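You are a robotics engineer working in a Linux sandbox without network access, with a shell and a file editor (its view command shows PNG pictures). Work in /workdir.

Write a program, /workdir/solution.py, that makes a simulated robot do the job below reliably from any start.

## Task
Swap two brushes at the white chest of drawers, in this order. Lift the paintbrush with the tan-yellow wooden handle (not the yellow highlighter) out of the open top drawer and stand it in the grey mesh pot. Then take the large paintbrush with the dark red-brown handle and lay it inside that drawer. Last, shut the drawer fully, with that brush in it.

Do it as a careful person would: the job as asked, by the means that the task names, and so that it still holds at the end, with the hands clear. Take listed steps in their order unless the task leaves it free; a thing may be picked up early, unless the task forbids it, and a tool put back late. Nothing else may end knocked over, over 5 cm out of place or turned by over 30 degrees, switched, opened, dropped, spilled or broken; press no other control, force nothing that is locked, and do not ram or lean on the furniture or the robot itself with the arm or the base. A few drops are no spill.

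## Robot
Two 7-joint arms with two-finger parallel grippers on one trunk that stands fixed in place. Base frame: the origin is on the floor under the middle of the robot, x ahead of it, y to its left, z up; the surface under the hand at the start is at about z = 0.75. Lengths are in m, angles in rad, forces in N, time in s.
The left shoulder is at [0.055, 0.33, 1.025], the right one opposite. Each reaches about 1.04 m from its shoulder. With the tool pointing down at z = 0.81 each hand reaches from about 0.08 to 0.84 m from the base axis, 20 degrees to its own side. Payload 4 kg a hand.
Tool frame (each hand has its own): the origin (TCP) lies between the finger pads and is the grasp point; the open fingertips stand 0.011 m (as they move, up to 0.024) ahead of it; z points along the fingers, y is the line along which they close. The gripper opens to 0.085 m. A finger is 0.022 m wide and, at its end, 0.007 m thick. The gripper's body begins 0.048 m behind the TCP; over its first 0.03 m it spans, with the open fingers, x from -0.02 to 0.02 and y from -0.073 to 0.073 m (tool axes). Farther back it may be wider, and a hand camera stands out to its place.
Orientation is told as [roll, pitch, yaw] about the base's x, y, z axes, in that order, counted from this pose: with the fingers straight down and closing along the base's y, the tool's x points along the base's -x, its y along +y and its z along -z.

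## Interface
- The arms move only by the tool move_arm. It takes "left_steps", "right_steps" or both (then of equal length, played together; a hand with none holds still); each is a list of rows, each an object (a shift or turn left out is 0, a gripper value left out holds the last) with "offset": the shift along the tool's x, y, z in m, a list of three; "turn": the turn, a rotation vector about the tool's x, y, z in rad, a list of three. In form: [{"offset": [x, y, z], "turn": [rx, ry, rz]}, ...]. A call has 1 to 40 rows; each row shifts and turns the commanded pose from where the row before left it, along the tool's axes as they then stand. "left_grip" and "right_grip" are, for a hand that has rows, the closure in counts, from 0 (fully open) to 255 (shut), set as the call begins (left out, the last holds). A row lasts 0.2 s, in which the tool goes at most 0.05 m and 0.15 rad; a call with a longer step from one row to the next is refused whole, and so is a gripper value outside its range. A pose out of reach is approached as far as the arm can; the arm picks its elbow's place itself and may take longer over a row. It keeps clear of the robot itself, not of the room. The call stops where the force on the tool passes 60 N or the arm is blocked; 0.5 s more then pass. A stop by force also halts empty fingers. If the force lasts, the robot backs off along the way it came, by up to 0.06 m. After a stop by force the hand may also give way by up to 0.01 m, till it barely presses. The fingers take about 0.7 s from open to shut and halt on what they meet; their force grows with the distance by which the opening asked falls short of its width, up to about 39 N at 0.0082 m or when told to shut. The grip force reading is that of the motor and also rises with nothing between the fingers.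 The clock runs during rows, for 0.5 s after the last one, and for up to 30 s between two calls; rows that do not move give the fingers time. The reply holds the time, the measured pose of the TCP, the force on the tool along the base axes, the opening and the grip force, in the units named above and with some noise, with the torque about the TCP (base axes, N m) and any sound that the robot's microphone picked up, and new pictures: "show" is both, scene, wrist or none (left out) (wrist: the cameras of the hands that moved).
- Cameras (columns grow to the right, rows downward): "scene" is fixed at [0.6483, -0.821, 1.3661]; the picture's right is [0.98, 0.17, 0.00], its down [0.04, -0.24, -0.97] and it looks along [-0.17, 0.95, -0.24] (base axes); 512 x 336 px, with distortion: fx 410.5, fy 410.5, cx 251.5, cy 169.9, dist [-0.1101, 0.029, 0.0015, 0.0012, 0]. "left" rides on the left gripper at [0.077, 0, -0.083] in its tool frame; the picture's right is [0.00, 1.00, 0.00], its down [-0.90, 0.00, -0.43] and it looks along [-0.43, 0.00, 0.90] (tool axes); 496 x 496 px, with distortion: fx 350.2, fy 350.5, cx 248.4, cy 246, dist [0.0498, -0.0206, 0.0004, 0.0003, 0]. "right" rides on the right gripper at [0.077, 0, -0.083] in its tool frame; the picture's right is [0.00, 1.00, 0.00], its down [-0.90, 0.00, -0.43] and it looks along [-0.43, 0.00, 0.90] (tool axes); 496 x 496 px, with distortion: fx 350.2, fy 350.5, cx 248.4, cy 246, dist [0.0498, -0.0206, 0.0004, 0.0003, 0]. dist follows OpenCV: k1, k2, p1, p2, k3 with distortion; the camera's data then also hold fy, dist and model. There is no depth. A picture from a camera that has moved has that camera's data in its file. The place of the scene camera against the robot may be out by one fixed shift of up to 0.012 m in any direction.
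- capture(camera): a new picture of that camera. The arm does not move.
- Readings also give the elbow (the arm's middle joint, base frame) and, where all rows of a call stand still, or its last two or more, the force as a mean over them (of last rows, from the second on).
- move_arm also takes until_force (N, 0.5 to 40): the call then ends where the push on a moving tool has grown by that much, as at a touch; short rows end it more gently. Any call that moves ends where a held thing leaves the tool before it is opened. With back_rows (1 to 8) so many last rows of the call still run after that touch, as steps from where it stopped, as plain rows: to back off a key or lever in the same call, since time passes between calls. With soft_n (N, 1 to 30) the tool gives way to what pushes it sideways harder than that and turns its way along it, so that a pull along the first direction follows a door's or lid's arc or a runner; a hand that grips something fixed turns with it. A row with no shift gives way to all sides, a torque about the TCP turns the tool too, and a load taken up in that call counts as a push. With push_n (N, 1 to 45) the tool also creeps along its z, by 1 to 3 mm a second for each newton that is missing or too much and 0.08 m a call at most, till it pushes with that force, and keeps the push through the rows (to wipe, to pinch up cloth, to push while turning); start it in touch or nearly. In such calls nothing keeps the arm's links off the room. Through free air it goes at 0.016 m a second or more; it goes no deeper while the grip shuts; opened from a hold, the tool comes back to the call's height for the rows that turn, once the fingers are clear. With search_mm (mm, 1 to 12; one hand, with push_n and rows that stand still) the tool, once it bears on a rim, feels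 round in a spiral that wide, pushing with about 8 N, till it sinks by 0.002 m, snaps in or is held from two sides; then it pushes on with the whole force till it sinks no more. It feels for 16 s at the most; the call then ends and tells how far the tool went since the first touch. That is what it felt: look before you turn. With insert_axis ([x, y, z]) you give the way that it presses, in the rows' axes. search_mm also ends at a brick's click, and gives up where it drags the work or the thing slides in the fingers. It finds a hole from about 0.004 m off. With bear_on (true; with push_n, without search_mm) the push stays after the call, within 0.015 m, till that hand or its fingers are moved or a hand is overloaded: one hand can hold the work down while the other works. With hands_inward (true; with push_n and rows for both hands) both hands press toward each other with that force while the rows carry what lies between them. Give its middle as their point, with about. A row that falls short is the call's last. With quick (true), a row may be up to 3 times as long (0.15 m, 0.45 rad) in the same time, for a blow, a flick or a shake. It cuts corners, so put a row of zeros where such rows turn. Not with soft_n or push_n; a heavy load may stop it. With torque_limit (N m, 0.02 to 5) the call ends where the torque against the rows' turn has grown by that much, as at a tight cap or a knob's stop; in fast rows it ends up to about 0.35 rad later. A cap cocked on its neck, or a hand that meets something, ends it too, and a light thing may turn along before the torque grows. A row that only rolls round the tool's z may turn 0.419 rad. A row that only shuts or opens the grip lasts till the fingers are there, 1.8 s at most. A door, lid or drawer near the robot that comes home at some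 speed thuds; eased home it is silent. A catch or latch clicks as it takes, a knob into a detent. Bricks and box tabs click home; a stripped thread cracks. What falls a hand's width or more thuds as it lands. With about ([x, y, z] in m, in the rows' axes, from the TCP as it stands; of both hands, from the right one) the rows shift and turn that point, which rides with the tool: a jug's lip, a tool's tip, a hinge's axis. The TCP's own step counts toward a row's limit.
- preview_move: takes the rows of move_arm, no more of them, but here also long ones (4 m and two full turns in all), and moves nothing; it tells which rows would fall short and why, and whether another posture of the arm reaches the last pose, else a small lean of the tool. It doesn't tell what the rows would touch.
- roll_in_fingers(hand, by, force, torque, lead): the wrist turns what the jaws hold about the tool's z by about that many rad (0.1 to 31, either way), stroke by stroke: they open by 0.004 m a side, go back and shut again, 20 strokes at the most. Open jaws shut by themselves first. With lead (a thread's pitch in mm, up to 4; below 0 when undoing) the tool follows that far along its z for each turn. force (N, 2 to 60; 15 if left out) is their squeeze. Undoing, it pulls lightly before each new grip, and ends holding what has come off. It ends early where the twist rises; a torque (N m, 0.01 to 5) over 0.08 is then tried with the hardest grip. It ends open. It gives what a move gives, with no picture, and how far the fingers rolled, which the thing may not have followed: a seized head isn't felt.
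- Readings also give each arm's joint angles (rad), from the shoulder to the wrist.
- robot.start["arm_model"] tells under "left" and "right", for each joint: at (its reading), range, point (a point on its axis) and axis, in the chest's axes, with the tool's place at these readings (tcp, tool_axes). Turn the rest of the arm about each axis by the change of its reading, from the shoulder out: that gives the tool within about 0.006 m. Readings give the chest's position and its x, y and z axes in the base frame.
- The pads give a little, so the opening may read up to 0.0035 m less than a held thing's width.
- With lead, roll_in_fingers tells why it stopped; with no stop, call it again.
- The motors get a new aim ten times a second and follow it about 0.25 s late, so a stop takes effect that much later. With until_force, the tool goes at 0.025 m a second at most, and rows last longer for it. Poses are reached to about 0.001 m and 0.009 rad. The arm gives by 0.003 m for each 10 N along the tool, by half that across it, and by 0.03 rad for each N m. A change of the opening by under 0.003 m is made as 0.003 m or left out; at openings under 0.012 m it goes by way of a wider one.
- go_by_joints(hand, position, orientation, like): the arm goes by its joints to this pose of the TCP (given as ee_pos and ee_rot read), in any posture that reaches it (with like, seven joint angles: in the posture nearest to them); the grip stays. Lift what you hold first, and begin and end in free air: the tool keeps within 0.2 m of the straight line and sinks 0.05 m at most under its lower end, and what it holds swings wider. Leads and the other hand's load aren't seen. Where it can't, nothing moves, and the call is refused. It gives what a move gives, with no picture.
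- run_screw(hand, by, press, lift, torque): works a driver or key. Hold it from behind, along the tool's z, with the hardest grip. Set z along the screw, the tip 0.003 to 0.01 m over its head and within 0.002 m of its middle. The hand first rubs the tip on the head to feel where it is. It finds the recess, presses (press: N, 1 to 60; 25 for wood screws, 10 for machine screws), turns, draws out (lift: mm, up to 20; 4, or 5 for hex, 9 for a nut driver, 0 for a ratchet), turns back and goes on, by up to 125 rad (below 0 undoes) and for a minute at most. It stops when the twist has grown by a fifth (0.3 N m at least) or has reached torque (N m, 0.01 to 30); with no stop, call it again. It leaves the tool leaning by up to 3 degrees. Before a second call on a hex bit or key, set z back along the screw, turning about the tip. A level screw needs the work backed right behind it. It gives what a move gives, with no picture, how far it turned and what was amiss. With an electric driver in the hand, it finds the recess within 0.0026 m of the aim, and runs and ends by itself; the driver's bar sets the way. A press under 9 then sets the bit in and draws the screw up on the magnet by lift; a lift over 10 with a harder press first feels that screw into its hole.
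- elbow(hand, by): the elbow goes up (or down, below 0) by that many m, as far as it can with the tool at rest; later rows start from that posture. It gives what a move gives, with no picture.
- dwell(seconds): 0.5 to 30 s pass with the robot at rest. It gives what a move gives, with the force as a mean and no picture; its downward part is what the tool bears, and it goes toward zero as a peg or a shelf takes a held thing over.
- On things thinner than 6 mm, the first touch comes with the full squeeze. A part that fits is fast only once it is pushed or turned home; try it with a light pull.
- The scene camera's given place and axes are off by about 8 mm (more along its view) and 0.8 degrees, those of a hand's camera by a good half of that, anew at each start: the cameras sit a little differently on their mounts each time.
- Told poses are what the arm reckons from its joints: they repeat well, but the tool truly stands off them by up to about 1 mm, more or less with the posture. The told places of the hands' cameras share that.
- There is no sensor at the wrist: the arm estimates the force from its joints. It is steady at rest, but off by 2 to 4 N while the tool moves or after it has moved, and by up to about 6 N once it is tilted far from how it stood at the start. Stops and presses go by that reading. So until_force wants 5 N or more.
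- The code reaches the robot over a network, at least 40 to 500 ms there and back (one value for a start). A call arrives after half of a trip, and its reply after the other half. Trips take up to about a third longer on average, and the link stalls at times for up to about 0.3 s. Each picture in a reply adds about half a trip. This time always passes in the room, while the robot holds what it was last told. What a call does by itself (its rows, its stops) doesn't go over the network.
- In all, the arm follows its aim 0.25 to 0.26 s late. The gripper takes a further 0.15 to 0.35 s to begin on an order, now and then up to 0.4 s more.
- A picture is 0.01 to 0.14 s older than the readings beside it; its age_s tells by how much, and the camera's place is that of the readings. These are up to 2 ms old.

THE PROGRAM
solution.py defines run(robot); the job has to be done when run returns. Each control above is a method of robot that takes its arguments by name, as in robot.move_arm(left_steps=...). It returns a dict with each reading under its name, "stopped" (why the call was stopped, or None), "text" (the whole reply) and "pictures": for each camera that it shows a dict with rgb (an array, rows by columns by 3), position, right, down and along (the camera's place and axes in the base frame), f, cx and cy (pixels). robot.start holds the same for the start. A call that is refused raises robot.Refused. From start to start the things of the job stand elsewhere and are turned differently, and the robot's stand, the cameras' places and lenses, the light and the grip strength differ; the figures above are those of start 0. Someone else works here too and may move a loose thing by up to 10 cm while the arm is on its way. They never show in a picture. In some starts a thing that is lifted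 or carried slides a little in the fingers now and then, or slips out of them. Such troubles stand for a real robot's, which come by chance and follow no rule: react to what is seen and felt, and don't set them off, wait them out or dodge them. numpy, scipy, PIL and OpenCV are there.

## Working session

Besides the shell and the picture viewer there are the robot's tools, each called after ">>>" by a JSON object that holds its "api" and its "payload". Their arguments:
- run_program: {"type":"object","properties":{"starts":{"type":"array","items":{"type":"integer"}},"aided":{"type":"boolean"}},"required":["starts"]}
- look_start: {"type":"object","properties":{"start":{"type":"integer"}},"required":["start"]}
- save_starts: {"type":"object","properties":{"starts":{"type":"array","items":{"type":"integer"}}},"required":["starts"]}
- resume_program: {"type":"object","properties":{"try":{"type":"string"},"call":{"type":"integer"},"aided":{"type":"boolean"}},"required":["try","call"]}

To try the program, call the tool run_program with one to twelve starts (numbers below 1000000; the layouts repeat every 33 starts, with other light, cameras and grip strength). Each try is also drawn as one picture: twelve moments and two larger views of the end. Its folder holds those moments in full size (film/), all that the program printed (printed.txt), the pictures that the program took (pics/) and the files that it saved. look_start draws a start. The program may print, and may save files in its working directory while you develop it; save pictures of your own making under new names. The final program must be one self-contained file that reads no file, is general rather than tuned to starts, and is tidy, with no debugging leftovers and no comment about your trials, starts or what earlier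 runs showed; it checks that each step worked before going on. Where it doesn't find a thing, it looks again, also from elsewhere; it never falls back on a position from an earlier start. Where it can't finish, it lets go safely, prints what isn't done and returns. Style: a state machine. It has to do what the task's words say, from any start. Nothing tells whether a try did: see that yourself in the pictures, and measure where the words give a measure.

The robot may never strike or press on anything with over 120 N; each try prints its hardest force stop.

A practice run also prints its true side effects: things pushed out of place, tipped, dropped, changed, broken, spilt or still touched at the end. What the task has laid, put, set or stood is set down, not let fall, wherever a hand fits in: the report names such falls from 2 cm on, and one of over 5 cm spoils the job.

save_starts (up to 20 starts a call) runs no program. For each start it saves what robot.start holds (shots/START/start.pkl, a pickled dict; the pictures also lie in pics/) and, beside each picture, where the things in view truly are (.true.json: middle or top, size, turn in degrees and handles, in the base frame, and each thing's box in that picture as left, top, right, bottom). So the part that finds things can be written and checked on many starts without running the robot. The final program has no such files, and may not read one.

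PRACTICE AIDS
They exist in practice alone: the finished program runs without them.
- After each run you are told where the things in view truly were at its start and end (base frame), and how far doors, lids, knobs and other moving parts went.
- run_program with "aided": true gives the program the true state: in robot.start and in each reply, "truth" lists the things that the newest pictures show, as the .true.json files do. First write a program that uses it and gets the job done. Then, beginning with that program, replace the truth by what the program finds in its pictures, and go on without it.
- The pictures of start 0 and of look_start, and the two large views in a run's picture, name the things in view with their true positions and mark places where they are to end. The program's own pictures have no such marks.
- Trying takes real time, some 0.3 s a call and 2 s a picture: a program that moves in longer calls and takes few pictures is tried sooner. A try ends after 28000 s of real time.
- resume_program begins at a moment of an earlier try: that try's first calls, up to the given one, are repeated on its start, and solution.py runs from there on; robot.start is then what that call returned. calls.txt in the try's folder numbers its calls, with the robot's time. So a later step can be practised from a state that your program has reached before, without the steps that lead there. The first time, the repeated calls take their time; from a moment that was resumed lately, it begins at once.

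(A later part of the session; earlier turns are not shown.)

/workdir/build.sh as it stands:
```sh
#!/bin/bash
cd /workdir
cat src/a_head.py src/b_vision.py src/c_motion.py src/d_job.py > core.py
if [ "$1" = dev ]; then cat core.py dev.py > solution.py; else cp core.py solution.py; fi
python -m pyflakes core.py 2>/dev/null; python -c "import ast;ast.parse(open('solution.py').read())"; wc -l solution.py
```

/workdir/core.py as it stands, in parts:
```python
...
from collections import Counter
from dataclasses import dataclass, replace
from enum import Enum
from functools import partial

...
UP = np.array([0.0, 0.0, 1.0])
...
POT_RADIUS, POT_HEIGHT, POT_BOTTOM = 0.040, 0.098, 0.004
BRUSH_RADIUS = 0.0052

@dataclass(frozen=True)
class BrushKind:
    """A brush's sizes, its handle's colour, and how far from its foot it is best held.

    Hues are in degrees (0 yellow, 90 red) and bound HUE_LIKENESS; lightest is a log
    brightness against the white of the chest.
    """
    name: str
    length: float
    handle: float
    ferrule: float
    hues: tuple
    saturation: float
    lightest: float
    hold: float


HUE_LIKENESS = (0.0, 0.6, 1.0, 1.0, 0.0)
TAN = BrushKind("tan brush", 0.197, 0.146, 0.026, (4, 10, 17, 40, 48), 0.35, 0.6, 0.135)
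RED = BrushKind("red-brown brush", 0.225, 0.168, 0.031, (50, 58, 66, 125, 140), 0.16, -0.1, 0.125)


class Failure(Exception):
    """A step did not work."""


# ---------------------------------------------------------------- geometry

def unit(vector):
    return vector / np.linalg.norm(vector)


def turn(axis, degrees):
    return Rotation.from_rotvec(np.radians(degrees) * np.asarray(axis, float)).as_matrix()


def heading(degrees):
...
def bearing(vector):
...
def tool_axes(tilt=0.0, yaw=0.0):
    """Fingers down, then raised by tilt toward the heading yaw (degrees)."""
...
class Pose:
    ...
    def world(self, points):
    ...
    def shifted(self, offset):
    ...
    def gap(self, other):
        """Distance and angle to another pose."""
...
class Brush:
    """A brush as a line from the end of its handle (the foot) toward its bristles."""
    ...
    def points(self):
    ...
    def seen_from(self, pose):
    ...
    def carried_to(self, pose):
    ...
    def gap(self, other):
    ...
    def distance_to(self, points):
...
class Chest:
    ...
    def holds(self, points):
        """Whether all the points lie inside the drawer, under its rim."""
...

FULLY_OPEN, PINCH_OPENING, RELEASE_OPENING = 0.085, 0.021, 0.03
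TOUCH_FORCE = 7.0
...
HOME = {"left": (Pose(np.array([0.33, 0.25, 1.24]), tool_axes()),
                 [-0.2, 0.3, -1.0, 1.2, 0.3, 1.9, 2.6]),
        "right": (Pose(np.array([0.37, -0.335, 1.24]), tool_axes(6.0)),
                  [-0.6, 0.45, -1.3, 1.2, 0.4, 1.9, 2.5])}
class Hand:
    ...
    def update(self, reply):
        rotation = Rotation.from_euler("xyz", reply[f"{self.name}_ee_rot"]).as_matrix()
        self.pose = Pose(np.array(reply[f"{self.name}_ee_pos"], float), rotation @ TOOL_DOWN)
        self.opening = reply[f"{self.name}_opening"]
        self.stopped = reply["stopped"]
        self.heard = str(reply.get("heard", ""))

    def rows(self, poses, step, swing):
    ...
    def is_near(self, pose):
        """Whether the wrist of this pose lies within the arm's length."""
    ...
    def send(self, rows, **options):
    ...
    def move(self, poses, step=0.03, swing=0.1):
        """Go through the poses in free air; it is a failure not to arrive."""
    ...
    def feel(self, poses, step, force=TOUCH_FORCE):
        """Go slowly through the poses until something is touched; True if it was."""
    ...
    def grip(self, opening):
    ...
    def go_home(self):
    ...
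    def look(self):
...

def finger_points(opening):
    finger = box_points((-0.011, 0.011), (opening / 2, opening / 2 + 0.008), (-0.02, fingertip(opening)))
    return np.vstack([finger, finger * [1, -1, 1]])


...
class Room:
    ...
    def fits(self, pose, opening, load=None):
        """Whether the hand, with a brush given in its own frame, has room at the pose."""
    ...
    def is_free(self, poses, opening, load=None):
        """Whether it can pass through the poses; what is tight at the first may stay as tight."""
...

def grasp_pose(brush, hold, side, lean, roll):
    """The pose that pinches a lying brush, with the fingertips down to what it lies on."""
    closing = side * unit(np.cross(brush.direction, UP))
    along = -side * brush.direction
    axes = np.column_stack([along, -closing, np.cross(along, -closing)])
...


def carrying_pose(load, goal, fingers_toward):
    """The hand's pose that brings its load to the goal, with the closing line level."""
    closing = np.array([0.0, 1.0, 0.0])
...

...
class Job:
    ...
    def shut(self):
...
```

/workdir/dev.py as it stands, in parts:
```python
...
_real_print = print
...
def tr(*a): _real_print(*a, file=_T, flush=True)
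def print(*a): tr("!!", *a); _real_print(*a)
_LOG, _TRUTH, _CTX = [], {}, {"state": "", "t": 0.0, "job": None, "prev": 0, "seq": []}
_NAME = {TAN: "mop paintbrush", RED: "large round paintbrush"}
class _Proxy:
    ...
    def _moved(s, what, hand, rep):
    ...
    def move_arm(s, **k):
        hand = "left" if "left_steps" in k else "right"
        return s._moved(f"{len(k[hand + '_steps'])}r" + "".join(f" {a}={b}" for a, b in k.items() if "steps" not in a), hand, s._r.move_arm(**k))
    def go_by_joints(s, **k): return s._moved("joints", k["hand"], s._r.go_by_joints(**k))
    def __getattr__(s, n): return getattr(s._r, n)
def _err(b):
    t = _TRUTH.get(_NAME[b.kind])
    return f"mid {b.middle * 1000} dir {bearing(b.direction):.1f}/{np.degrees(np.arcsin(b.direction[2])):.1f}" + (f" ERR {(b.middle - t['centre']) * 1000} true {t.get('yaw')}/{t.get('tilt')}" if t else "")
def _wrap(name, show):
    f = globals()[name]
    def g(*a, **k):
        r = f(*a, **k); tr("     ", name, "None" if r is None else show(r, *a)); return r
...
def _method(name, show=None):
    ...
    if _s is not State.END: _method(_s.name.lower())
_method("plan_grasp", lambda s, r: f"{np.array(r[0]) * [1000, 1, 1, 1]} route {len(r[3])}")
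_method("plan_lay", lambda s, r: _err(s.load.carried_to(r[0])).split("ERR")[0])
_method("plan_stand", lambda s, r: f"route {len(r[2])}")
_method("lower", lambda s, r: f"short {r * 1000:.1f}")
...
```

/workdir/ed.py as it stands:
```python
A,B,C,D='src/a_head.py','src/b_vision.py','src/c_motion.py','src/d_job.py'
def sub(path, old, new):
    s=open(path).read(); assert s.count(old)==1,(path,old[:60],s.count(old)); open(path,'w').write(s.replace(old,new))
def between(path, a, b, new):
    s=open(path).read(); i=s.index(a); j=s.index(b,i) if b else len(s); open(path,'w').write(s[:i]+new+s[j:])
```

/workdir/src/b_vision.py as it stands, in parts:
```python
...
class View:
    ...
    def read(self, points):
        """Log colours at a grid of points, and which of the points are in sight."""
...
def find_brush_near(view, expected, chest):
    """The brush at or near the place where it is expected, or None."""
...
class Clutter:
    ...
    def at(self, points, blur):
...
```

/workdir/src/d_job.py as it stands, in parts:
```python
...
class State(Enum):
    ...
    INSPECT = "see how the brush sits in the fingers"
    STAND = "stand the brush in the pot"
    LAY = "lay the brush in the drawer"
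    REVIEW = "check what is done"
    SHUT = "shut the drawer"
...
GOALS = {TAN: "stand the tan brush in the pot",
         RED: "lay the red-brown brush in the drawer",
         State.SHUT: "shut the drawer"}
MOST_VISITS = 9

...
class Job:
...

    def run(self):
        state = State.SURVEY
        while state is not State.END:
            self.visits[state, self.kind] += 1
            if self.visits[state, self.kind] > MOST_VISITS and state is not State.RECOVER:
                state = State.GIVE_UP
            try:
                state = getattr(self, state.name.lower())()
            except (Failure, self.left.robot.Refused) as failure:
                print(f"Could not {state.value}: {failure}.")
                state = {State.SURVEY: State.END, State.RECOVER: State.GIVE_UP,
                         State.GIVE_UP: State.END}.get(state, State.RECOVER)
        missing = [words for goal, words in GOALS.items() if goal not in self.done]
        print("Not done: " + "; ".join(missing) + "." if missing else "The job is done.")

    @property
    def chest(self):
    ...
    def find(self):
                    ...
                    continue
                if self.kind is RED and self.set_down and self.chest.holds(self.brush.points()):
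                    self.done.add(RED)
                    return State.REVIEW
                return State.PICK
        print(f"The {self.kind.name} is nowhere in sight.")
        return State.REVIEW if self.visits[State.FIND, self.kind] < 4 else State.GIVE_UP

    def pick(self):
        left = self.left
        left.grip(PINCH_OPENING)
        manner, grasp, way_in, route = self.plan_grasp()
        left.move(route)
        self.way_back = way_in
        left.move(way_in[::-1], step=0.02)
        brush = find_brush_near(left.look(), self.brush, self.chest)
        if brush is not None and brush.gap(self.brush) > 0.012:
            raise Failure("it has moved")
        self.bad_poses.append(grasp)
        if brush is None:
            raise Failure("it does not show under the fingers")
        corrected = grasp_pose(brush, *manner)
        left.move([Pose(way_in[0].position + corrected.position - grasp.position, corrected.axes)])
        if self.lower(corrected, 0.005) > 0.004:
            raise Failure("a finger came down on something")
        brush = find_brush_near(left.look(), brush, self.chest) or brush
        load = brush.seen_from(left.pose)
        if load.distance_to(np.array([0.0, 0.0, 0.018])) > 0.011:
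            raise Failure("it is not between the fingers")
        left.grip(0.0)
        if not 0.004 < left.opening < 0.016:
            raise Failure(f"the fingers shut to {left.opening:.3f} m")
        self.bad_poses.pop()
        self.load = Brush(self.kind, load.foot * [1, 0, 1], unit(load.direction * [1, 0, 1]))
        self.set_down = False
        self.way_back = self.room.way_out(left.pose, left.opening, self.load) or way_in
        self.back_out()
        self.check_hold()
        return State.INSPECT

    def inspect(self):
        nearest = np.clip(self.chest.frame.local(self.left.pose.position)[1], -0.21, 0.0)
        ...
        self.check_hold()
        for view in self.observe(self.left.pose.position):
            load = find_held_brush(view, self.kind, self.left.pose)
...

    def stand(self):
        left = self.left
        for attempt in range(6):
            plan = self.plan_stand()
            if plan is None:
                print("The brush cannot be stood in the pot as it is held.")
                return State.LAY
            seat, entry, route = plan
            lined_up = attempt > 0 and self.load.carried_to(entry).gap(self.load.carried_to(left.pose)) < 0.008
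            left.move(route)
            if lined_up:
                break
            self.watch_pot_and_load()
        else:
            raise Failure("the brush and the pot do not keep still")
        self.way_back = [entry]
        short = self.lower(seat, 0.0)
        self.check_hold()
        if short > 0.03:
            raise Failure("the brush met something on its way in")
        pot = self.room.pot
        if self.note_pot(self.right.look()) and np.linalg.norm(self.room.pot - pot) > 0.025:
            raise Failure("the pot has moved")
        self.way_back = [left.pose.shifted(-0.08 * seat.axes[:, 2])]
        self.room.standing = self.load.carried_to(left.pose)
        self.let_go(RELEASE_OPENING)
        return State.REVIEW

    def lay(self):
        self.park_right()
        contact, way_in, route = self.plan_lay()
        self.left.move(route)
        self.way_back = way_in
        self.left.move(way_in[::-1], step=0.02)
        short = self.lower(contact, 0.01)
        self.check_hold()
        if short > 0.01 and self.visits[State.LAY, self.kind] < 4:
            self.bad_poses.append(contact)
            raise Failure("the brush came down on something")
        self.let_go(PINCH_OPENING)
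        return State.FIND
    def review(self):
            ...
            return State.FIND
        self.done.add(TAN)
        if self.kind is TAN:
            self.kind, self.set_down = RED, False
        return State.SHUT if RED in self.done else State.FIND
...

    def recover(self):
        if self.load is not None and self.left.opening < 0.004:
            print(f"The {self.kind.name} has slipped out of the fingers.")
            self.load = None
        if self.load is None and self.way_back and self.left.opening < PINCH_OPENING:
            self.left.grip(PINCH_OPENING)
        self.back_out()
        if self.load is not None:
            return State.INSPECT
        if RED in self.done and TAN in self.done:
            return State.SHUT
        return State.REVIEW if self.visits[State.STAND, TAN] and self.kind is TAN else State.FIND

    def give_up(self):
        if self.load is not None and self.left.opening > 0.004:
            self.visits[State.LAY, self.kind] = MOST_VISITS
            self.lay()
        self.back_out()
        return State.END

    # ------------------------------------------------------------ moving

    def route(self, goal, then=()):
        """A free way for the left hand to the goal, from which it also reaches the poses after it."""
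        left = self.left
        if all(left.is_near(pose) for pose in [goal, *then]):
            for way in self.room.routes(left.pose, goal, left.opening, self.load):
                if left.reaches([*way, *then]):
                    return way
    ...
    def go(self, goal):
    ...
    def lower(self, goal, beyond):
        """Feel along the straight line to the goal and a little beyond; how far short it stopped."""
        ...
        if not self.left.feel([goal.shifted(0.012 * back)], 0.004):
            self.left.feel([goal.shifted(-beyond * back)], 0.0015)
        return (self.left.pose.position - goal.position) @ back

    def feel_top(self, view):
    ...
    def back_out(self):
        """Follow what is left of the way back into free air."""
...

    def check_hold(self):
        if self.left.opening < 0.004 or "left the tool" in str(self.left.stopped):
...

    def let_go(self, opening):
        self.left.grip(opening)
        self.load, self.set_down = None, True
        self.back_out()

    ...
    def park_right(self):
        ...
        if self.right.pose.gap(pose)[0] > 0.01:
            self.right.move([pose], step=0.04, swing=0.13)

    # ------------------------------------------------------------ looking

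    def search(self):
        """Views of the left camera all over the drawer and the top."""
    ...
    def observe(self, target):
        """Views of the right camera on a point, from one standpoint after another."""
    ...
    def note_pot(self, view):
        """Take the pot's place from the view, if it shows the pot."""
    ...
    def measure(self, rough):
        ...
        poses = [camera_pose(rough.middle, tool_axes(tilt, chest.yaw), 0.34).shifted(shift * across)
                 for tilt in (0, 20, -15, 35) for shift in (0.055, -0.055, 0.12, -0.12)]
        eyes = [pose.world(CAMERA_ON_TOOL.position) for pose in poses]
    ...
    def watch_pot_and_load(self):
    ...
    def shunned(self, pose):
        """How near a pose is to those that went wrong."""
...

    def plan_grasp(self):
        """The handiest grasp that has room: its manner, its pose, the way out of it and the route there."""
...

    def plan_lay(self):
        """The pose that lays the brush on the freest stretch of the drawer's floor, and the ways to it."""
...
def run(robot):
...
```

```bash
cd /workdir && for r in 007_start10 007_start9; do echo $r; grep -B1 -A0 "left_grip=255\|left the tool" runs/$r/trace.txt | grep -v "^--\|^!!\|pic " | sed 's/ F \[.*E \[[^]]*\]//' | cut -c1-140; grep "MOVED\|lower\|plan_grasp" runs/$r/trace.txt | cut -c4-110; done
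```

```text
007_start10
      find_brush_near mid [512.1 232.9 775.3] dir -2.2/-0.0 ERR [ 2.1 -1.1  0.3] true -2.0/1
   61 l 1r left_grip=255 -> [547.3 231.2 794.4] [ 0.  0. -2.] op 0.0108  
   62 l 19r -> [547.2 231.5 836.7] [ 0. -0. -2.] op 0.0000 stopped in row 4 (left hand): the held thing left the tool; the comman 
      find_brush_near mid [513.  230.6 775.3] dir -2.3/-0.0 ERR [ 2.  -1.4  0.3] true -2.0/1
   90 l 1r left_grip=255 -> [547.9 229.6 794.5] [ 0.  0. -2.] op 0.0108  
   93 l 20r -> [516.6 229.2 927.8] [ 0.  0. -2.] op 0.0000 stopped in row 14 (left hand): the held thing left the tool; the comma 
      find_brush_near mid [512.6 228.2 775.3] dir -2.9/-0.0 ERR [ 1.6 -0.8  0.3] true -3.0/1
   119 l 1r left_grip=255 -> [546.9 226.4 794.4] [ 0.  0. -3.] op 0.0108  
      find_brush_near mid [675.4  47.6 956.3] dir -90.3/-0.0 ERR [ 0.4 -0.4  1.3] true -90.0/1
   184 l 1r left_grip=255 -> [675.8  43.9 976.8] [-0.  8. 90.] op 0.0113  
      plan_lay mid [481.6  25.6 775.8] dir 134.8/-0.0  cpu 0.4
   197 l 7r -> [ 479.8   26.2 1019.8] [  0.   8. -45.] op 0.0000 stopped in row 7 (left hand): the held thing left the tool; the comman thud
      find_brush_near mid [452.6 102.3 780.8] dir 111.5/2.7 ERR [-0.4  2.3  1.8] true 112.0/99
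   224 l 1r left_grip=255 -> [449.2 111.1 795.4] [ -0.  -3. 112.] op 0.0103  
== shut red-brown brush t=286
   289 l 1r left_grip=255 -> [ 616.1  212.6 1197.4] [  0. -40. -26.] op 0.0000  
   lower short 8.1 cpu 0.0
   plan_grasp [135.   1.   0.   0.] route 1 cpu 0.2
   lower short 0.1 cpu 0.0
   plan_grasp [135.   1.   0.   0.] route 1 cpu 0.2
   lower short 0.2 cpu 0.0
   plan_grasp [135.   1.   0.   0.] route 1 cpu 0.2
   lower short 0.1 cpu 0.0
   lower short 0.1 cpu 0.0
MOVED mop paintbrush [0.784, 0.148, 1.052] -> [0.787, 0.146, 1.038] -17.0 57
   plan_grasp [118.  -1.  -8.   0.] route 1 cpu 0.2
   lower short 0.2 cpu 0.0
MOVED large round paintbrush [0.482, 0.044, 1.01] -> [0.453, 0.1, 0.779] 112.0 99
   plan_grasp [125.   1.   0.   0.] route 1 cpu 0.2
   lower short -5.4 cpu 0.0
   lower short -0.3 cpu 0.0
MOVED large round paintbrush [0.462, 0.113, 1.014] -> [0.51, 0.064, 0.774] -90.0 108
007_start9
      find_brush_near mid [513.1 283.2 774.9] dir -2.1/-0.0 ERR [ 3.1 -0.8 -0.1] true -2.0/1
   69 l 1r left_grip=255 -> [547.  282.1 793.9] [ 0.  0. -2.] op 0.0109  
   71 l 19r -> [518.8 282.1 857.4] [ 0. -0. -2.] op 0.0000 stopped in row 8 (left hand): the held thing left the tool; the comman 
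      find_brush_near mid [499.6 284.5 774.9] dir -1.9/-0.0 ERR [ 1.6 -0.5 -0.1] true -2.0/1
   99 l 1r left_grip=255 -> [535.7 283.2 793.9] [ 0. -0. -2.] op 0.0109  
      find_brush_near mid [675.6  99.9 955.9] dir -89.8/0.0 ERR [0.6 0.9 0.9] true -90.0/1
   171 l 1r left_grip=255 -> [675.6  88.9 975.9] [-0.  8. 90.] op 0.0109  
== shut red-brown brush t=223
   225 l 1r left_grip=255 -> [ 620.6  264.9 1196.8] [  0. -40. -25.] op 0.0000  
   lower short 0.7 cpu 0.0
   plan_grasp [135.   1.   0.   0.] route 1 cpu 0.2
   lower short 0.0 cpu 0.0
MOVED mop paintbrush [0.51, 0.284, 0.775] -> [0.498, 0.285, 0.775] -2.0 1
   plan_grasp [135.   1.   0.   0.] route 1 cpu 0.2
   lower short 0.0 cpu 0.0
   lower short 2.8 cpu 0.0
MOVED mop paintbrush [0.786, 0.197, 1.048] -> [0.786, 0.196, 1.038] -12.0 59
   plan_grasp [125.  -1.  -8.   0.] route 1 cpu 0.2
   lower short -0.3 cpu 0.0
   lower short -0.0 cpu 0.0
MOVED large round paintbrush [0.492, 0.088, 1.01] -> [0.487, 0.081, 0.774] 135.0 1
```

```bash
cd /workdir && python - <<'EOF'
from ed import *
between(C,"def grasp_pose(","def carrying_pose",'''@dataclass(frozen=True)
class Pinch:
    """A way to pinch a lying brush.

    hold is the distance from its foot; side is 1 with the camera toward the foot, else -1;
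    the wrist leans toward the camera's side and rolls round the brush. A skew pinch meets
    the brush at an angle and turns it as the fingers shut. Angles are in degrees.
    """
    hold: float
    side: int
    lean: float
    roll: float
    skew: float

    @property
    def opening(self):
        return PINCH_OPENING + 0.03 * abs(np.tan(np.radians(self.skew)))

    def turned(self, brush):
        direction = turn(UP, self.skew) @ brush.direction
        return Brush(brush.kind, brush.at(self.hold) - self.hold * direction, direction)

    def pose(self, brush):
        """The hand's pose, with the fingertips down to what the brush lies on."""
        direction = self.turned(brush).direction
        along = -self.side * direction
        closing = unit(np.cross(along, UP))
        upright = np.column_stack([along, closing, np.cross(along, closing)])
        axes = upright @ turn([1, 0, 0], self.roll) @ turn([0, 1, 0], -self.lean)
        lowest = (finger_points(self.opening) @ axes[2]).min()
        return Pose(brush.at(self.hold) - (BRUSH_RADIUS + lowest) / axes[2, 2] * axes[:, 2], axes)


''')
sub(A,'''def turn(axis, degrees):
    return Rotation.from_rotvec(np.radians(degrees) * np.asarray(axis, float)).as_matrix()''','''def turn(axis, degrees):
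    return cv2.Rodrigues(np.radians(degrees) * np.asarray(axis, float))[0]''')
sub(C,"def finger_points(opening):","@lru_cache(maxsize=None)\ndef finger_points(opening):")
sub(A,"from functools import partial","from functools import lru_cache, partial")
EOF
cp core.py old_core.py; python - <<'EOF'
import old_core as o
exec(open('src/a_head.py').read()+open('src/b_vision.py').read()+open('src/c_motion.py').read())
b=Brush(TAN,np.array([0.4,0.3,0.77]),unit(np.array([1,0.3,0.05])))
for m in [(0.1,1,20,0),(0.1,-1,20,0),(0.1,1,-10,10),(0.1,-1,-10,10)]:
    print(m,o.grasp_pose(b,*m).gap(Pinch(*m,0).pose(b)),o.grasp_pose(b,*m[:3],-m[3]).gap(Pinch(*m,0).pose(b)))
EOF
```

```text
(0.1, 1, 20, 0) (np.float64(0.0), 1.6623865498360757e-17) (np.float64(0.0), 1.6623865498360757e-17)
(0.1, -1, 20, 0) (np.float64(0.0), 4.824829391082837e-17) (np.float64(0.0), 4.824829391082837e-17)
(0.1, 1, -10, 10) (np.float64(0.00797331901171896), 0.3490658503988659) (np.float64(0.0), 2.2361462856611055e-17)
(0.1, -1, -10, 10) (np.float64(0.0), 2.739261138176352e-17) (np.float64(0.008338580878058032), 0.3490658503988659)
```

```bash
cd /workdir && rm old_core.py && python - <<'EOF'
from ed import *
sub(A,"from dataclasses import","from contextlib import suppress\nfrom dataclasses import")
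sub(C,"FULLY_OPEN, PINCH_OPENING, RELEASE_OPENING = 0.085, 0.021, 0.03","FULLY_OPEN, PINCH_OPENING, RELEASE_OPENING, RETAKE_OPENING = 0.085, 0.021, 0.03, 0.046")
sub(D,'''    STAND = "stand the brush in the pot"
''','''    STAND = "stand the brush in the pot"
    RETAKE = "take the fallen brush out of the pot"
''')
sub(D,"MOST_VISITS = 9","MOST_VISITS = 12")
between(D,"    def run(self):","    @property",'''    def run(self):
        state = State.SURVEY
        while state is not State.END:
            self.visits[state, self.kind] += 1
            if self.visits[state, self.kind] > MOST_VISITS and state is not State.RECOVER:
                state = State.GIVE_UP
            try:
                state = getattr(self, state.name.lower())()
            except (Failure, self.left.robot.Refused) as failure:
                print(f"Could not {state.value}: {failure}.")
                state = {State.SURVEY: State.END, State.RECOVER: State.GIVE_UP,
                         State.GIVE_UP: State.END}.get(state, State.RECOVER)
        missing = [words for goal, words in GOALS.items() if goal not in self.done]
        print("Not done: " + "; ".join(missing) + "." if missing else "The job is done.")

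''')
sub(D,'''                if self.kind is RED and self.set_down and self.chest.holds(self.brush.points()):
                    self.done.add(RED)
                    return State.REVIEW
                return State.PICK
''','''                if self.kind is TAN or not self.chest.holds(self.brush.points()):
                    return State.PICK
                if not self.set_down and self.visits[State.FIND, RED] < MOST_VISITS:
                    return State.PICK
                if not self.set_down:
                    print("The red-brown brush stays where it fell, inside the drawer.")
                self.done.add(RED)
                return State.REVIEW
''')
between(D,"    def pick(self):","    def inspect(self):",'''    def pick(self):
        left = self.left
        left.grip(PINCH_OPENING)
        pinch, way_in, route = self.plan_pinch()
        left.grip(pinch.opening)
        left.move(route)
        self.way_back = way_in
        left.move(way_in[::-1], step=0.02)
        brush = find_brush_near(left.look(), self.brush, self.chest)
        if brush is not None and brush.gap(self.brush) > 0.012:
            raise Failure("it has moved")
        planned = pinch.pose(self.brush)
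        self.bad_poses.append(planned)
        if brush is None:
            raise Failure("it does not show under the fingers")
        grasp = pinch.pose(brush)
        left.move([grasp.shifted(way_in[0].position - planned.position)])
        if self.lower(grasp, 0.005) > 0.004:
            raise Failure("a finger came down on something")
        brush = find_brush_near(left.look(), brush, self.chest) or brush
        if brush.distance_to(left.pose.world([0.0, 0.0, 0.018])) > 0.011:
            raise Failure("it is not between the fingers")
        self.take(pinch.turned(brush))
        self.bad_poses.pop()
        self.way_back = self.room.way_out(left.pose, PINCH_OPENING, self.load) or way_in
        self.back_out()
        return State.INSPECT

''')
between(D,"    def stand(self):","    def lay(self):",'''    def stand(self):
        left, room = self.left, self.room
        for attempt in range(6):
            plan = self.plan_stand()
            if plan is None:
                print("The brush cannot be stood in the pot as it is held.")
                return State.LAY
            seat, route = plan
            correction = self.load.carried_to(route[-1]).gap(self.load.carried_to(left.pose))
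            left.move(route)
            if attempt > 0 and correction < 0.008:
                break
            self.watch_pot_and_load()
        else:
            raise Failure("the brush and the pot do not keep still")
        self.way_back = route[-1:]
        if self.lower(seat, 0.0) > 0.03:
            raise Failure("the brush met something on its way in")
        pot = room.pot
        if self.note_pot(self.right.look()) and np.linalg.norm(room.pot - pot) > 0.025:
            raise Failure("the pot has moved")
        self.way_back = [left.pose.shifted(-WITHDRAWAL * seat.axes[:, 2])]
        room.standing = self.load.carried_to(left.pose)
        self.let_go(RELEASE_OPENING)
        return State.REVIEW

    def retake(self):
        left, room = self.left, self.room
        left.grip(RETAKE_OPENING)
        grasp, lifted, route = self.plan_retake()
        left.move(route)
        self.way_back = route[-1:]
        if left.feel([grasp], 0.004):
            raise Failure("the hand met something")
        self.take(room.standing)
        room.standing = None
        self.way_back = [lifted]
        self.back_out()
        return State.STAND

''')
sub(D,'''        short = self.lower(contact, 0.01)
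        self.check_hold()
        if short > 0.01 and self.visits[State.LAY, self.kind] < 4:''','''        if self.lower(contact, 0.01) > 0.01 and self.visits[State.LAY, self.kind] < 5:''')
sub(D,'''        self.done.add(TAN)
        if self.kind is TAN:
''','''        if self.kind is TAN and not self.set_down:
            if self.visits[State.RETAKE, TAN] < 4:
                return State.RETAKE
            print("The tan brush stays as it fell, standing in the pot.")
        self.done.add(TAN)
        if self.kind is TAN:
''')
between(D,"    def recover(self):","    # ------------------------------------------------------------ moving",'''    def recover(self):
        left = self.left
        if self.load is None and self.way_back and 0.004 < left.opening < 0.018:
            left.grip(PINCH_OPENING)
        for _ in range(2):
            with suppress(Failure):
                self.back_out()
        self.way_back = []
        if self.load is not None and left.opening < 0.004:
            print(f"The {self.kind.name} has slipped out of the fingers.")
            self.load = None
        if self.load is not None:
            return State.INSPECT
        self.park_right()
        if self.visits[State.RECOVER, self.kind] % 4 == 0 and self.go(HOME["left"][0]):
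            left.go_home()
        if {TAN, RED} <= self.done:
            return State.SHUT
        return State.REVIEW if self.kind is TAN and self.visits[State.STAND, TAN] else State.FIND

    def give_up(self):
        if self.load is not None and self.left.opening > 0.004:
            self.visits[State.LAY, self.kind] = MOST_VISITS
            self.lay()
        self.back_out()
        return State.END

''')
sub(D,'''            self.left.feel([goal.shifted(-beyond * back)], 0.0015)
''','''            self.left.feel([goal.shifted(-beyond * back)], 0.0015)
        self.check_hold()
''')
between(D,"    def check_hold(self):","    def let_go",'''    def take(self, brush):
        """Shut the fingers on the brush."""
        self.left.grip(0.0)
        if not 0.004 < self.left.opening < 0.016:
            raise Failure(f"the fingers shut to {self.left.opening:.3f} m")
        load = brush.seen_from(self.left.pose)
        self.load = Brush(self.kind, load.foot * [1, 0, 1], unit(load.direction * [1, 0, 1]))
        self.set_down = False

    def check_hold(self):
        if self.load is not None and (self.left.opening < 0.004 or "left the tool" in str(self.left.stopped)):
            raise Failure("the fingers are empty")

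''')
sub(D,'''    def let_go(self, opening):
''','''    def let_go(self, opening):
        self.left.send([{}])
        self.check_hold()
''')
sub(D,"for tilt in (0, 20, -15, 35) for shift","for tilt in (0, 20, -15, 35, 50) for shift")
between(D,"    def plan_grasp(self):","    def plan_lay(self):",'''    def pinches(self):
        """Ways to pinch the lying brush, the best first; those for awkward places come last."""
        brush, kind = self.brush, self.kind
        across = unit(np.cross(brush.direction, UP))
        pads = np.array([along * brush.direction + side * across
                         for along in (-0.01, 0.0, 0.01) for side in (-0.017, -0.012, 0.012, 0.017)])

        def cost(pinch):
            pose = pinch.pose(brush)
            twist = abs((bearing(-pose.axes[:, 0]) - self.chest.yaw - 40 + 180) % 360 - 180)
            too_low = kind is TAN and pinch.hold < POT_HEIGHT + 0.022
            return (abs(pinch.hold - kind.hold) / 0.02 + (pinch.lean / (12 if pinch.lean > 0 else 18)) ** 2
                    + (pinch.roll / 5) ** 2 + (pinch.skew / 15) ** 2 + twist / 60
                    + 5 * crowding[pinch.hold] + 3 * self.shunned(pose) + 5 * too_low)

        plain = (kind.hold + np.arange(-0.084, 0.022, 0.007), (1, -1), range(-32, 33, 8), range(-10, 11, 5), [0])
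        awkward = (np.arange(0.02, kind.handle + 0.02, 0.015), (1, -1), range(-50, 31, 10), (0, -7, 7, -14, 14),
                   (0, -20, 20, -40, 40))
        for ranges in (plain, awkward):
            under_pads = self.around_brush.at(brush.at(ranges[0])[:, None] + pads, 0.0015)
            crowding = dict(zip(ranges[0], under_pads.mean(1)))
            yield from sorted(itertools.starmap(Pinch, itertools.product(*ranges)), key=cost)

    def plan_pinch(self):
        """The best pinch that has room, the way out of it, and the route to that way's top."""
        for pinch in self.pinches():
            grasp = pinch.pose(self.brush)
            way_in = self.left.is_near(grasp) and self.room.way_out(grasp, pinch.opening)
            way_out = way_in and self.room.way_out(grasp, PINCH_OPENING, pinch.turned(self.brush).seen_from(grasp))
            route = way_out and self.route(way_in[-1], way_in[::-1] + [grasp] + way_out)
            if route:
                return pinch, way_in, route
        raise Failure("the hand has no room to take it")

    def plan_stand(self):
        """The hand's pose with the brush seated in the pot, and the route to right over it; or None."""
        room = self.room
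        for lean, swing in itertools.product((20, 12, 25), (0, -20, 20, -40)):
            away = np.tan(np.radians(lean)) * heading(bearing(room.pot - self.left.shoulder) + swing)
            # The foot ends just over the bottom: pressed on it, it skids and shoves the light pot.
            foot = room.pot + (POT_BOTTOM + 0.003) * UP - 0.5 * POT_HEIGHT * away
            seat = carrying_pose(self.load, Brush(self.kind, foot, unit(UP + away)), away)
            entry, withdrawn = seat.shifted(OVER_POT), seat.shifted(-WITHDRAWAL * seat.axes[:, 2])
            if (room.fits(seat.shifted(-0.003 * UP), RELEASE_OPENING)
                    and room.is_free([entry, seat, withdrawn], RELEASE_OPENING)):
                route = self.route(entry, [seat, withdrawn])
                if route:
                    return seat, route
        return None

    def plan_retake(self):
        """The poses that take the standing brush over the rim and lift it out, and the route to before it."""
        room, brush = self.room, self.room.standing
        inward = 0.25 * (room.pot - brush.foot) * [1, 1, 0]
        toward_pot = bearing(room.pot - self.left.shoulder)
        options = []
        for hold, tilt, swing in itertools.product((0.14, 0.148, 0.156), (60, 75, 45, 30), (0, -25, 25, -50, 50)):
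            natural = tool_axes(tilt, toward_pot + swing)
            closing = unit(np.cross(brush.direction, natural[:, 2]))
            closing *= np.sign(closing @ natural[:, 1])
            axes = np.column_stack([np.cross(closing, natural[:, 2]), closing, natural[:, 2]])
            cost = 3 * abs(brush.direction @ axes[:, 2]) + abs(closing[2]) + abs(swing) / 60 + 40 * hold
            options.append((cost, Pose(brush.at(hold) - 0.008 * axes[:, 2], axes)))
        for _, grasp in sorted(options, key=lambda option: option[0]):
            before, lifted = grasp.shifted(-WITHDRAWAL * grasp.axes[:, 2]), grasp.shifted(OVER_POT + inward)
            if room.fits(before, RETAKE_OPENING) and room.is_free([before, grasp], RETAKE_OPENING):
                route = self.route(before, [grasp, lifted])
                if route:
                    return grasp, lifted, route
        raise Failure("the hand has no room to take it")

''')
sub(D,"MOST_VISITS = 12\n","MOST_VISITS = 12\nOVER_POT, WITHDRAWAL = (POT_HEIGHT + 0.025) * UP, 0.08\n")
sub(D,'''        self.check_hold()
        for view in self.observe(self.left.pose.position):''','''        for view in self.observe(self.left.pose.position):''')
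sub(D,'''        self.check_hold()
        for view in self.observe(self.room.pot + 0.16 * UP):''','''        for view in self.observe(self.room.pot + 0.12 * UP):''')
sub(D,'''                right.move([pose], step=0.04, swing=0.13)
                yield right.look()
''','''                right.move([pose], step=0.04, swing=0.13)
                self.left.update(right.reply)
                self.check_hold()
                yield right.look()
''')
sub(C,'''        self.stopped = reply["stopped"]
''','''        self.reply, self.stopped = reply, reply["stopped"]
''')
sub(C,'''    def finger_points''' if False else "@lru_cache(maxsize=None)","@lru_cache(maxsize=64)")
sub('dev.py','''_method("plan_grasp", lambda s, r: f"{np.array(r[0]) * [1000, 1, 1, 1]} route {len(r[3])}")''','''_method("plan_pinch", lambda s, r: f"{r[0].hold*1000:.0f} side {r[0].side} lean {r[0].lean} roll {r[0].roll} skew {r[0].skew} route {len(r[2])}")
_method("plan_retake", lambda s, r: f"route {len(r[2])}")''')
sub('dev.py','''_method("plan_stand", lambda s, r: f"route {len(r[2])}")''','''_method("plan_stand", lambda s, r: f"route {len(r[1])}")''')
sub('dev.py','''        hand = "left" if "left_steps" in k else "right"
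''','''        hand = "left" if "left_steps" in k else "right"
        job = _CTX["job"]; rows = k[hand + "_steps"]
        if hand == "left" and job.load is not None and len(rows) > 5 and _CTX["drops"] < _MOST_DROPS and _RNG.random() < _DROP.get((_CTX["state"], job.kind.name[:3]), 0):
            _CTX["drops"] += 1; n = int(_RNG.integers(1, len(rows) - 2))
            rep = s._r.move_arm(**{**k, "left_steps": rows[:n]})
            if not rep["stopped"]:
                rep = s._r.move_arm(left_steps=rows[n:n + 3], left_grip=170); rep = dict(s._r.move_arm(left_steps=[{}], left_grip=255))
                rep["stopped"] = "FORCED: the held thing left the tool"
            return s._moved("FORCED DROP", hand, rep)
''')
sub('dev.py','''"prev": 0, "seq": []}''','''"prev": 0, "seq": [], "drops": 0}
_RNG = np.random.default_rng()
_DROP, _MOST_DROPS = {("stand", "tan"): 0.55}, 1''')
sub('dev.py','''def print(*a): tr("!!", *a); _real_print(*a)''','''def print(*a):
    tr("!!", *a)
    if not a[0].startswith("Could"): _real_print(*a)''')
EOF
./build.sh dev; python -c "import core"; grep -n "check_hold" src/d_job.py
```

```text
1545 solution.py
304:        self.check_hold()
343:    def check_hold(self):
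349:        self.check_hold()
388:                self.check_hold()
```

>>> {"api": "run_program", "payload": {"starts": [13,14,15,16,17,18], "aided": true}}

```text
start 13: the program ran to its end; ended at 529 s after 704 calls; force stops 1, the hardest at 78 N; side effects: spare pan violet was pushed out of place; mop brush was dropped, not set down; picture: runs/008_start13/film.png
truly, at the start (base frame, m): mop paintbrush middle [0.51, 0.234, 0.775], turned -2.0 degrees; brush pot middle [0.765, 0.15, 0.999], turned -90.0 degrees; large round paintbrush middle [0.675, 0.048, 0.955], turned -90.0 degrees; top supply chest drawer inside top [0.539, 0.25, 0.769], turned -90.0 degrees; top supply chest drawer middle [0.478, 0.25, 0.81], slid to 0.3 (shut 0.0, open 0.343)
truly, at the end (base frame, m): brush pot middle [0.765, 0.15, 0.999], turned -90.0 degrees; large round paintbrush middle [0.675, 0.048, 0.955], turned -90.0 degrees; top supply chest drawer inside top [0.537, 0.25, 0.769], turned -90.0 degrees; top supply chest drawer middle [0.476, 0.25, 0.81], slid to 0.3018 (shut 0.0, open 0.343); spare rose paint pan middle [0.71, 0.27, 0.955], turned -72.0 degrees; spare sap green paint pan middle [0.71, 0.31, 0.955], turned -82.0 degrees; spare lemon yellow paint pan middle [0.71, 0.35, 0.955], turned -92.0 degrees; spare masking tape middle [0.647, 0.15, 0.782], turned -90.0 degrees; spare viridian paint pan middle [0.473, 0.16, 0.774], turned -75.0 degrees; old round paintbrush middle [0.509, 0.26, 0.773], turned -1.0 degrees; spare burnt sienna paint pan middle [0.44, 0.16, 0.774], turned -81.0 degrees; spare yellow ochre paint pan middle [0.42, 0.189, 0.774], turned 17.0 degrees; pen middle [0.481, 0.306, 0.774], turned 4.0 degrees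; spare scarlet paint pan middle [0.407, 0.16, 0.774], turned -87.0 degrees; highlighter middle [0.469, 0.338, 0.778], turned 1.0 degrees
truly, parts that move: top supply chest drawer slides from 0 (shut) to 343 (open) mm: 300 at the start, 300 to 301.8 on the way, 301.8 at the end
The tan brush has slipped out of the fingers.
The tan brush has slipped out of the fingers.
Not done: stand the tan brush in the pot; lay the red-brown brush in the drawer; shut the drawer.
surv find pick reco find pick reco find pick insp stan reco revi find pick reco revi find pick reco revi find pick reco revi find pick reco revi find pick reco revi find pick reco revi find pick reco revi find pick reco revi find pick reco revi give | t=529 previews 426 pics 92

start 14: the program ran to its end; ended at 314 s after 209 calls; force stops 0; side effects: none; picture: runs/008_start14/film.png
truly, at the start (base frame, m): mop paintbrush middle [0.51, 0.184, 0.775], turned -2.0 degrees; brush pot middle [0.765, 0.1, 0.999], turned -90.0 degrees; large round paintbrush middle [0.675, -0.002, 0.955], turned -90.0 degrees; top supply chest drawer inside top [0.539, 0.2, 0.769], turned -90.0 degrees; top supply chest drawer middle [0.478, 0.2, 0.81], slid to 0.3 (shut 0.0, open 0.343)
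truly, at the end (base frame, m): mop paintbrush middle [0.786, 0.093, 1.037], turned -21.0 degrees; brush pot middle [0.765, 0.1, 0.999], turned -90.0 degrees; top supply chest drawer middle [0.778, 0.2, 0.81], slid to -0.0 (shut 0.0, open 0.343); spare rose paint pan middle [0.71, 0.22, 0.955], turned -72.0 degrees; spare sap green paint pan middle [0.71, 0.26, 0.955], turned -82.0 degrees
truly, parts that move: top supply chest drawer slides from 0 (shut) to 343 (open) mm: 300 at the start, -0 to 300 on the way, -0 at the end
The tan brush has slipped out of the fingers.
The tan brush has slipped out of the fingers.
The job is done.
surv find pick insp stan reco revi find pick reco revi find pick insp stan revi find pick insp lay find revi shut | t=314 previews 50 pics 45

start 15: the program ran to its end; ended at 334 s after 218 calls; force stops 0; side effects: mop brush was dropped, not set down; picture: runs/008_start15/film.png
truly, at the start (base frame, m): mop paintbrush middle [0.51, 0.234, 0.775], turned -2.0 degrees; brush pot middle [0.765, 0.15, 0.999], turned -90.0 degrees; large round paintbrush middle [0.675, 0.049, 0.955], turned -90.0 degrees; top supply chest drawer inside top [0.539, 0.25, 0.769], turned -90.0 degrees; top supply chest drawer middle [0.478, 0.25, 0.81], slid to 0.3 (shut 0.0, open 0.343)
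truly, at the end (base frame, m): mop paintbrush middle [0.788, 0.148, 1.037], turned -17.0 degrees; brush pot middle [0.765, 0.15, 0.999], turned -90.0 degrees; top supply chest drawer middle [0.778, 0.25, 0.81], slid to -0.0 (shut 0.0, open 0.343); spare rose paint pan middle [0.71, 0.27, 0.955], turned -72.0 degrees; spare sap green paint pan middle [0.71, 0.31, 0.955], turned -82.0 degrees; spare lemon yellow paint pan middle [0.71, 0.35, 0.955], turned -92.0 degrees
truly, parts that move: top supply chest drawer slides from 0 (shut) to 343 (open) mm: 300 at the start, -0 to 300 on the way, -0 at the end
The tan brush has slipped out of the fingers.
The tan brush has slipped out of the fingers.
The job is done.
surv find pick insp stan reco revi find pick reco revi find pick insp stan revi find pick reco find pick insp lay find revi shut | t=334 previews 51 pics 46

start 16: the program ran to its end; ended at 390 s after 214 calls; force stops 0; side effects: none; picture: runs/008_start16/film.png
truly, at the start (base frame, m): mop paintbrush middle [0.51, 0.284, 0.775], turned -2.0 degrees; brush pot middle [0.765, 0.2, 0.999], turned -90.0 degrees; large round paintbrush middle [0.675, 0.099, 0.955], turned -90.0 degrees; top supply chest drawer inside top [0.539, 0.3, 0.769], turned -90.0 degrees; top supply chest drawer middle [0.478, 0.3, 0.81], slid to 0.3 (shut 0.0, open 0.343); ruler middle [0.535, -0.415, 0.751], turned -87.0 degrees
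truly, at the end (base frame, m): mop paintbrush middle [0.787, 0.196, 1.037], turned -11.0 degrees; brush pot middle [0.765, 0.2, 0.999], turned -90.0 degrees; top supply chest drawer middle [0.778, 0.3, 0.81], slid to -0.0 (shut 0.0, open 0.343); spare rose paint pan middle [0.71, 0.32, 0.955], turned -72.0 degrees; spare sap green paint pan middle [0.71, 0.36, 0.955], turned -82.0 degrees; spare lemon yellow paint pan middle [0.71, 0.4, 0.955], turned -92.0 degrees
truly, parts that move: top supply chest drawer slides from 0 (shut) to 343 (open) mm: 300 at the start, -0 to 300 on the way, -0 at the end
The tan brush has slipped out of the fingers.
The brush cannot be stood in the pot as it is held.
The job is done.
surv find pick insp stan reco revi find pick insp stan lay find pick insp stan revi find pick insp lay find revi shut | t=390 previews 50 pics 41

start 17: the program ran to its end; ended at 244 s after 241 calls; force stops 0; side effects: mop brush is still touched; picture: runs/008_start17/film.png
truly, at the start (base frame, m): mop paintbrush middle [0.51, 0.334, 0.775], turned -2.0 degrees; brush pot middle [0.765, 0.25, 0.999], turned -90.0 degrees; large round paintbrush middle [0.675, 0.148, 0.955], turned -90.0 degrees; top supply chest drawer inside top [0.539, 0.35, 0.769], turned -90.0 degrees; top supply chest drawer middle [0.478, 0.35, 0.81], slid to 0.3 (shut 0.0, open 0.343)
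truly, at the end (base frame, m): mop paintbrush middle [0.468, 0.345, 1.031], turned -12.0 degrees; brush pot middle [0.765, 0.25, 0.999], turned -90.0 degrees; large round paintbrush middle [0.675, 0.148, 0.955], turned -90.0 degrees; top supply chest drawer inside top [0.539, 0.35, 0.769], turned -90.0 degrees; top supply chest drawer middle [0.478, 0.35, 0.81], slid to 0.3 (shut 0.0, open 0.343); old round paintbrush middle [0.511, 0.36, 0.773], turned 1.0 degrees; pen middle [0.483, 0.406, 0.774], turned 4.0 degrees; highlighter middle [0.471, 0.438, 0.778], turned 1.0 degrees; marker pen middle [0.459, 0.47, 0.778], turned -2.0 degrees; spare masking tape middle [0.649, 0.25, 0.782], turned -90.0 degrees; watercolour paper block middle [0.519, 0.59, 0.774], turned -88.0 degrees; notebook middle [0.78, 0.63, 0.956], turned -96.0 degrees
truly, parts that move: top supply chest drawer slides from 0 (shut) to 343 (open) mm: 300 at the start, 300 to 300 on the way, 300 at the end; second supply chest drawer slides from 0 (shut) to 343 (open) mm: 0 at the start, 0 to 0 on the way, 0 at the end
The tan brush has slipped out of the fingers.
The brush cannot be stood in the pot as it is held.
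The brush cannot be stood in the pot as it is held.
The brush cannot be stood in the pot as it is held.
The brush cannot be stood in the pot as it is held.
The brush cannot be stood in the pot as it is held.
The brush cannot be stood in the pot as it is held.
The brush cannot be stood in the pot as it is held.
The brush cannot be stood in the pot as it is held.
The brush cannot be stood in the pot as it is held.
The brush cannot be stood in the pot as it is held.
The brush cannot be stood in the pot as it is held.
Not done: stand the tan brush in the pot; lay the red-brown brush in the drawer; shut the drawer.
surv find pick insp stan reco revi find pick insp stan lay reco insp stan lay reco insp stan lay reco insp stan lay reco insp stan lay reco insp stan lay reco insp stan lay reco insp stan lay reco insp stan lay reco insp stan lay reco insp stan lay reco give lay | t=244 previews 136 pics 29

start 18: the program ran to its end; ended at 212 s after 130 calls; force stops 0; side effects: none; picture: runs/008_start18/film.png
truly, at the start (base frame, m): mop paintbrush middle [0.51, 0.234, 0.775], turned -2.0 degrees; brush pot middle [0.765, 0.15, 0.999], turned -90.0 degrees; large round paintbrush middle [0.675, 0.048, 0.955], turned -90.0 degrees; top supply chest drawer inside top [0.539, 0.25, 0.769], turned -90.0 degrees; top supply chest drawer middle [0.478, 0.25, 0.81], slid to 0.3 (shut 0.0, open 0.343)
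truly, at the end (base frame, m): mop paintbrush middle [0.788, 0.15, 1.037], turned -4.0 degrees; brush pot middle [0.766, 0.149, 0.999], turned -90.0 degrees; top supply chest drawer middle [0.778, 0.25, 0.81], slid to -0.0 (shut 0.0, open 0.343); spare rose paint pan middle [0.71, 0.27, 0.955], turned -72.0 degrees; spare sap green paint pan middle [0.71, 0.31, 0.955], turned -82.0 degrees; spare lemon yellow paint pan middle [0.71, 0.35, 0.955], turned -92.0 degrees
truly, parts that move: top supply chest drawer slides from 0 (shut) to 343 (open) mm: 300 at the start, -0 to 300 on the way, -0 at the end
The job is done.
surv find pick insp stan revi find pick insp lay find revi shut | t=212 previews 29 pics 25
```

```bash
cd /workdir && cat > tt.sh <<'EOF'
#!/bin/bash
# tt.sh RUN [regex]: compact trace
grep -a "${2:-^==\|^!!\|MOVED\|FORCED\|plan_\|lower\|triang\|left the tool\|blocked\|60 N}" runs/$1/trace.txt | sed 's/ F \[.*E \[[^]]*\]//; s/stopped in row [0-9]* (left hand): //; s/; the comman.*//; s/  */ /g' | cut -c1-125
EOF
chmod +x tt.sh; ./tt.sh 008_start13 | sed -n 5,75p
```

```text
== pick tan brush t=42
 plan_pinch 135 side 1 lean 0 roll 0 skew 0 route 1 cpu 0.1
 MOVED mop paintbrush [0.51, 0.234, 0.775] -> [0.481, 0.224, 0.775] -2.0 1
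!! Could not pick the brush up: it has moved.
== recover tan brush t=48
== find tan brush t=51
 triangulate mid [477.4 222.8 773.6] dir -2.9/0.9 ERR [-3.6 -1.2 -1.4] true -2.0/1
== pick tan brush t=58
 plan_pinch 135 side 1 lean 0 roll 0 skew 0 route 1 cpu 0.1
 lower short 0.0 cpu 0.0
 73 l 18r -> [517.8 221.5 840.2] [ 0. 0. -3.] op 0.0000 the held thing left the tool
!! Could not pick the brush up: the held thing left the tool
== recover tan brush t=73
!! The tan brush has slipped out of the fingers.
== find tan brush t=77
 triangulate mid [476.1 223.9 774.6] dir -1.6/0.7 ERR [-3.9 -2.1 -0.4] true -1.0/1
== pick tan brush t=84
 plan_pinch 135 side 1 lean 0 roll 0 skew 0 route 1 cpu 0.1
 lower short 0.1 cpu 0.0
== inspect tan brush t=104
== stand tan brush t=108
 plan_stand route 1 cpu 0.0
 112 l FORCED DROP -> [ 661.6 173.7 1145.4] [ -1. -42. -12.] op 0.0000 FORCED: the held thing left the tool 
!! Could not stand the brush in the pot: FORCED: the held thing left the tool.
== recover tan brush t=112
!! The tan brush has slipped out of the fingers.
== review tan brush t=115
 MOVED mop paintbrush [0.442, 0.232, 1.012] -> [0.37, 0.161, 0.775] -89.0 108
 MOVED spare yellow ochre paint pan [0.442, 0.19, 0.774] -> [0.422, 0.189, 0.774] 17.0 0
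== find tan brush t=123
 MOVED spare ultramarine paint pan [0.409, 0.19, 0.774] -> [0.396, 0.205, 0.774] -91.0 0
 MOVED spare violet paint pan [0.475, 0.19, 0.774] -> [0.401, 0.249, 0.774] -25.0 0
 triangulate mid [370.1 164.5 775.9] dir -89.5/0.9 ERR [0.1 3.5 0.9] true -89.0/108
== pick tan brush t=130
 plan_pinch 140 side -1 lean -50 roll -7 skew -40 route 1 cpu 4.1
 lower short 18.9 cpu 0.0
!! Could not pick the brush up: a finger came down on something.
== recover tan brush t=148
== review tan brush t=157
== find tan brush t=167
 triangulate mid [370.3 164. 777.8] dir -89.5/0.4 ERR [0.3 3. 2.8] true -89.0/108
== pick tan brush t=175
 plan_pinch 125 side -1 lean -50 roll -7 skew -40 route 1 cpu 5.4
 lower short 19.1 cpu 0.0
!! Could not pick the brush up: a finger came down on something.
== recover tan brush t=194
== review tan brush t=199
== find tan brush t=209
 triangulate mid [370.5 163.8 779.9] dir -89.4/1.7 ERR [0.5 2.8 4.9] true -89.0/108
== pick tan brush t=218
 plan_pinch 155 side -1 lean -40 roll -7 skew -40 route 1 cpu 4.4
!! Could not pick the brush up: it does not show under the fingers.
== recover tan brush t=231
== review tan brush t=235
== find tan brush t=244
 triangulate mid [369.7 164.7 775.3] dir -89.6/1.0 ERR [-0.3 3.7 0.3] true -89.0/108
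== pick tan brush t=252
 plan_pinch 125 side -1 lean -50 roll -7 skew -40 route 1 cpu 7.2
 lower short 8.6 cpu 0.0
!! Could not pick the brush up: a finger came down on something.
== recover tan brush t=276
== review tan brush t=280
== find tan brush t=290
 triangulate mid [369. 164.1 778.2] dir -89.4/1.4 ERR [0. 3.1 3.2] true -89.0/108
== pick tan brush t=297
 plan_pinch 155 side -1 lean -50 roll -7 skew -40 route 1 cpu 8.1
!! Could not pick the brush up: it does not show under the fingers.
== recover tan brush t=316
== review tan brush t=325
== find tan brush t=334
 triangulate mid [368.8 164.2 777.5] dir -89.5/1.1 ERR [-0.2 3.2 2.5] true -89.0/108
```

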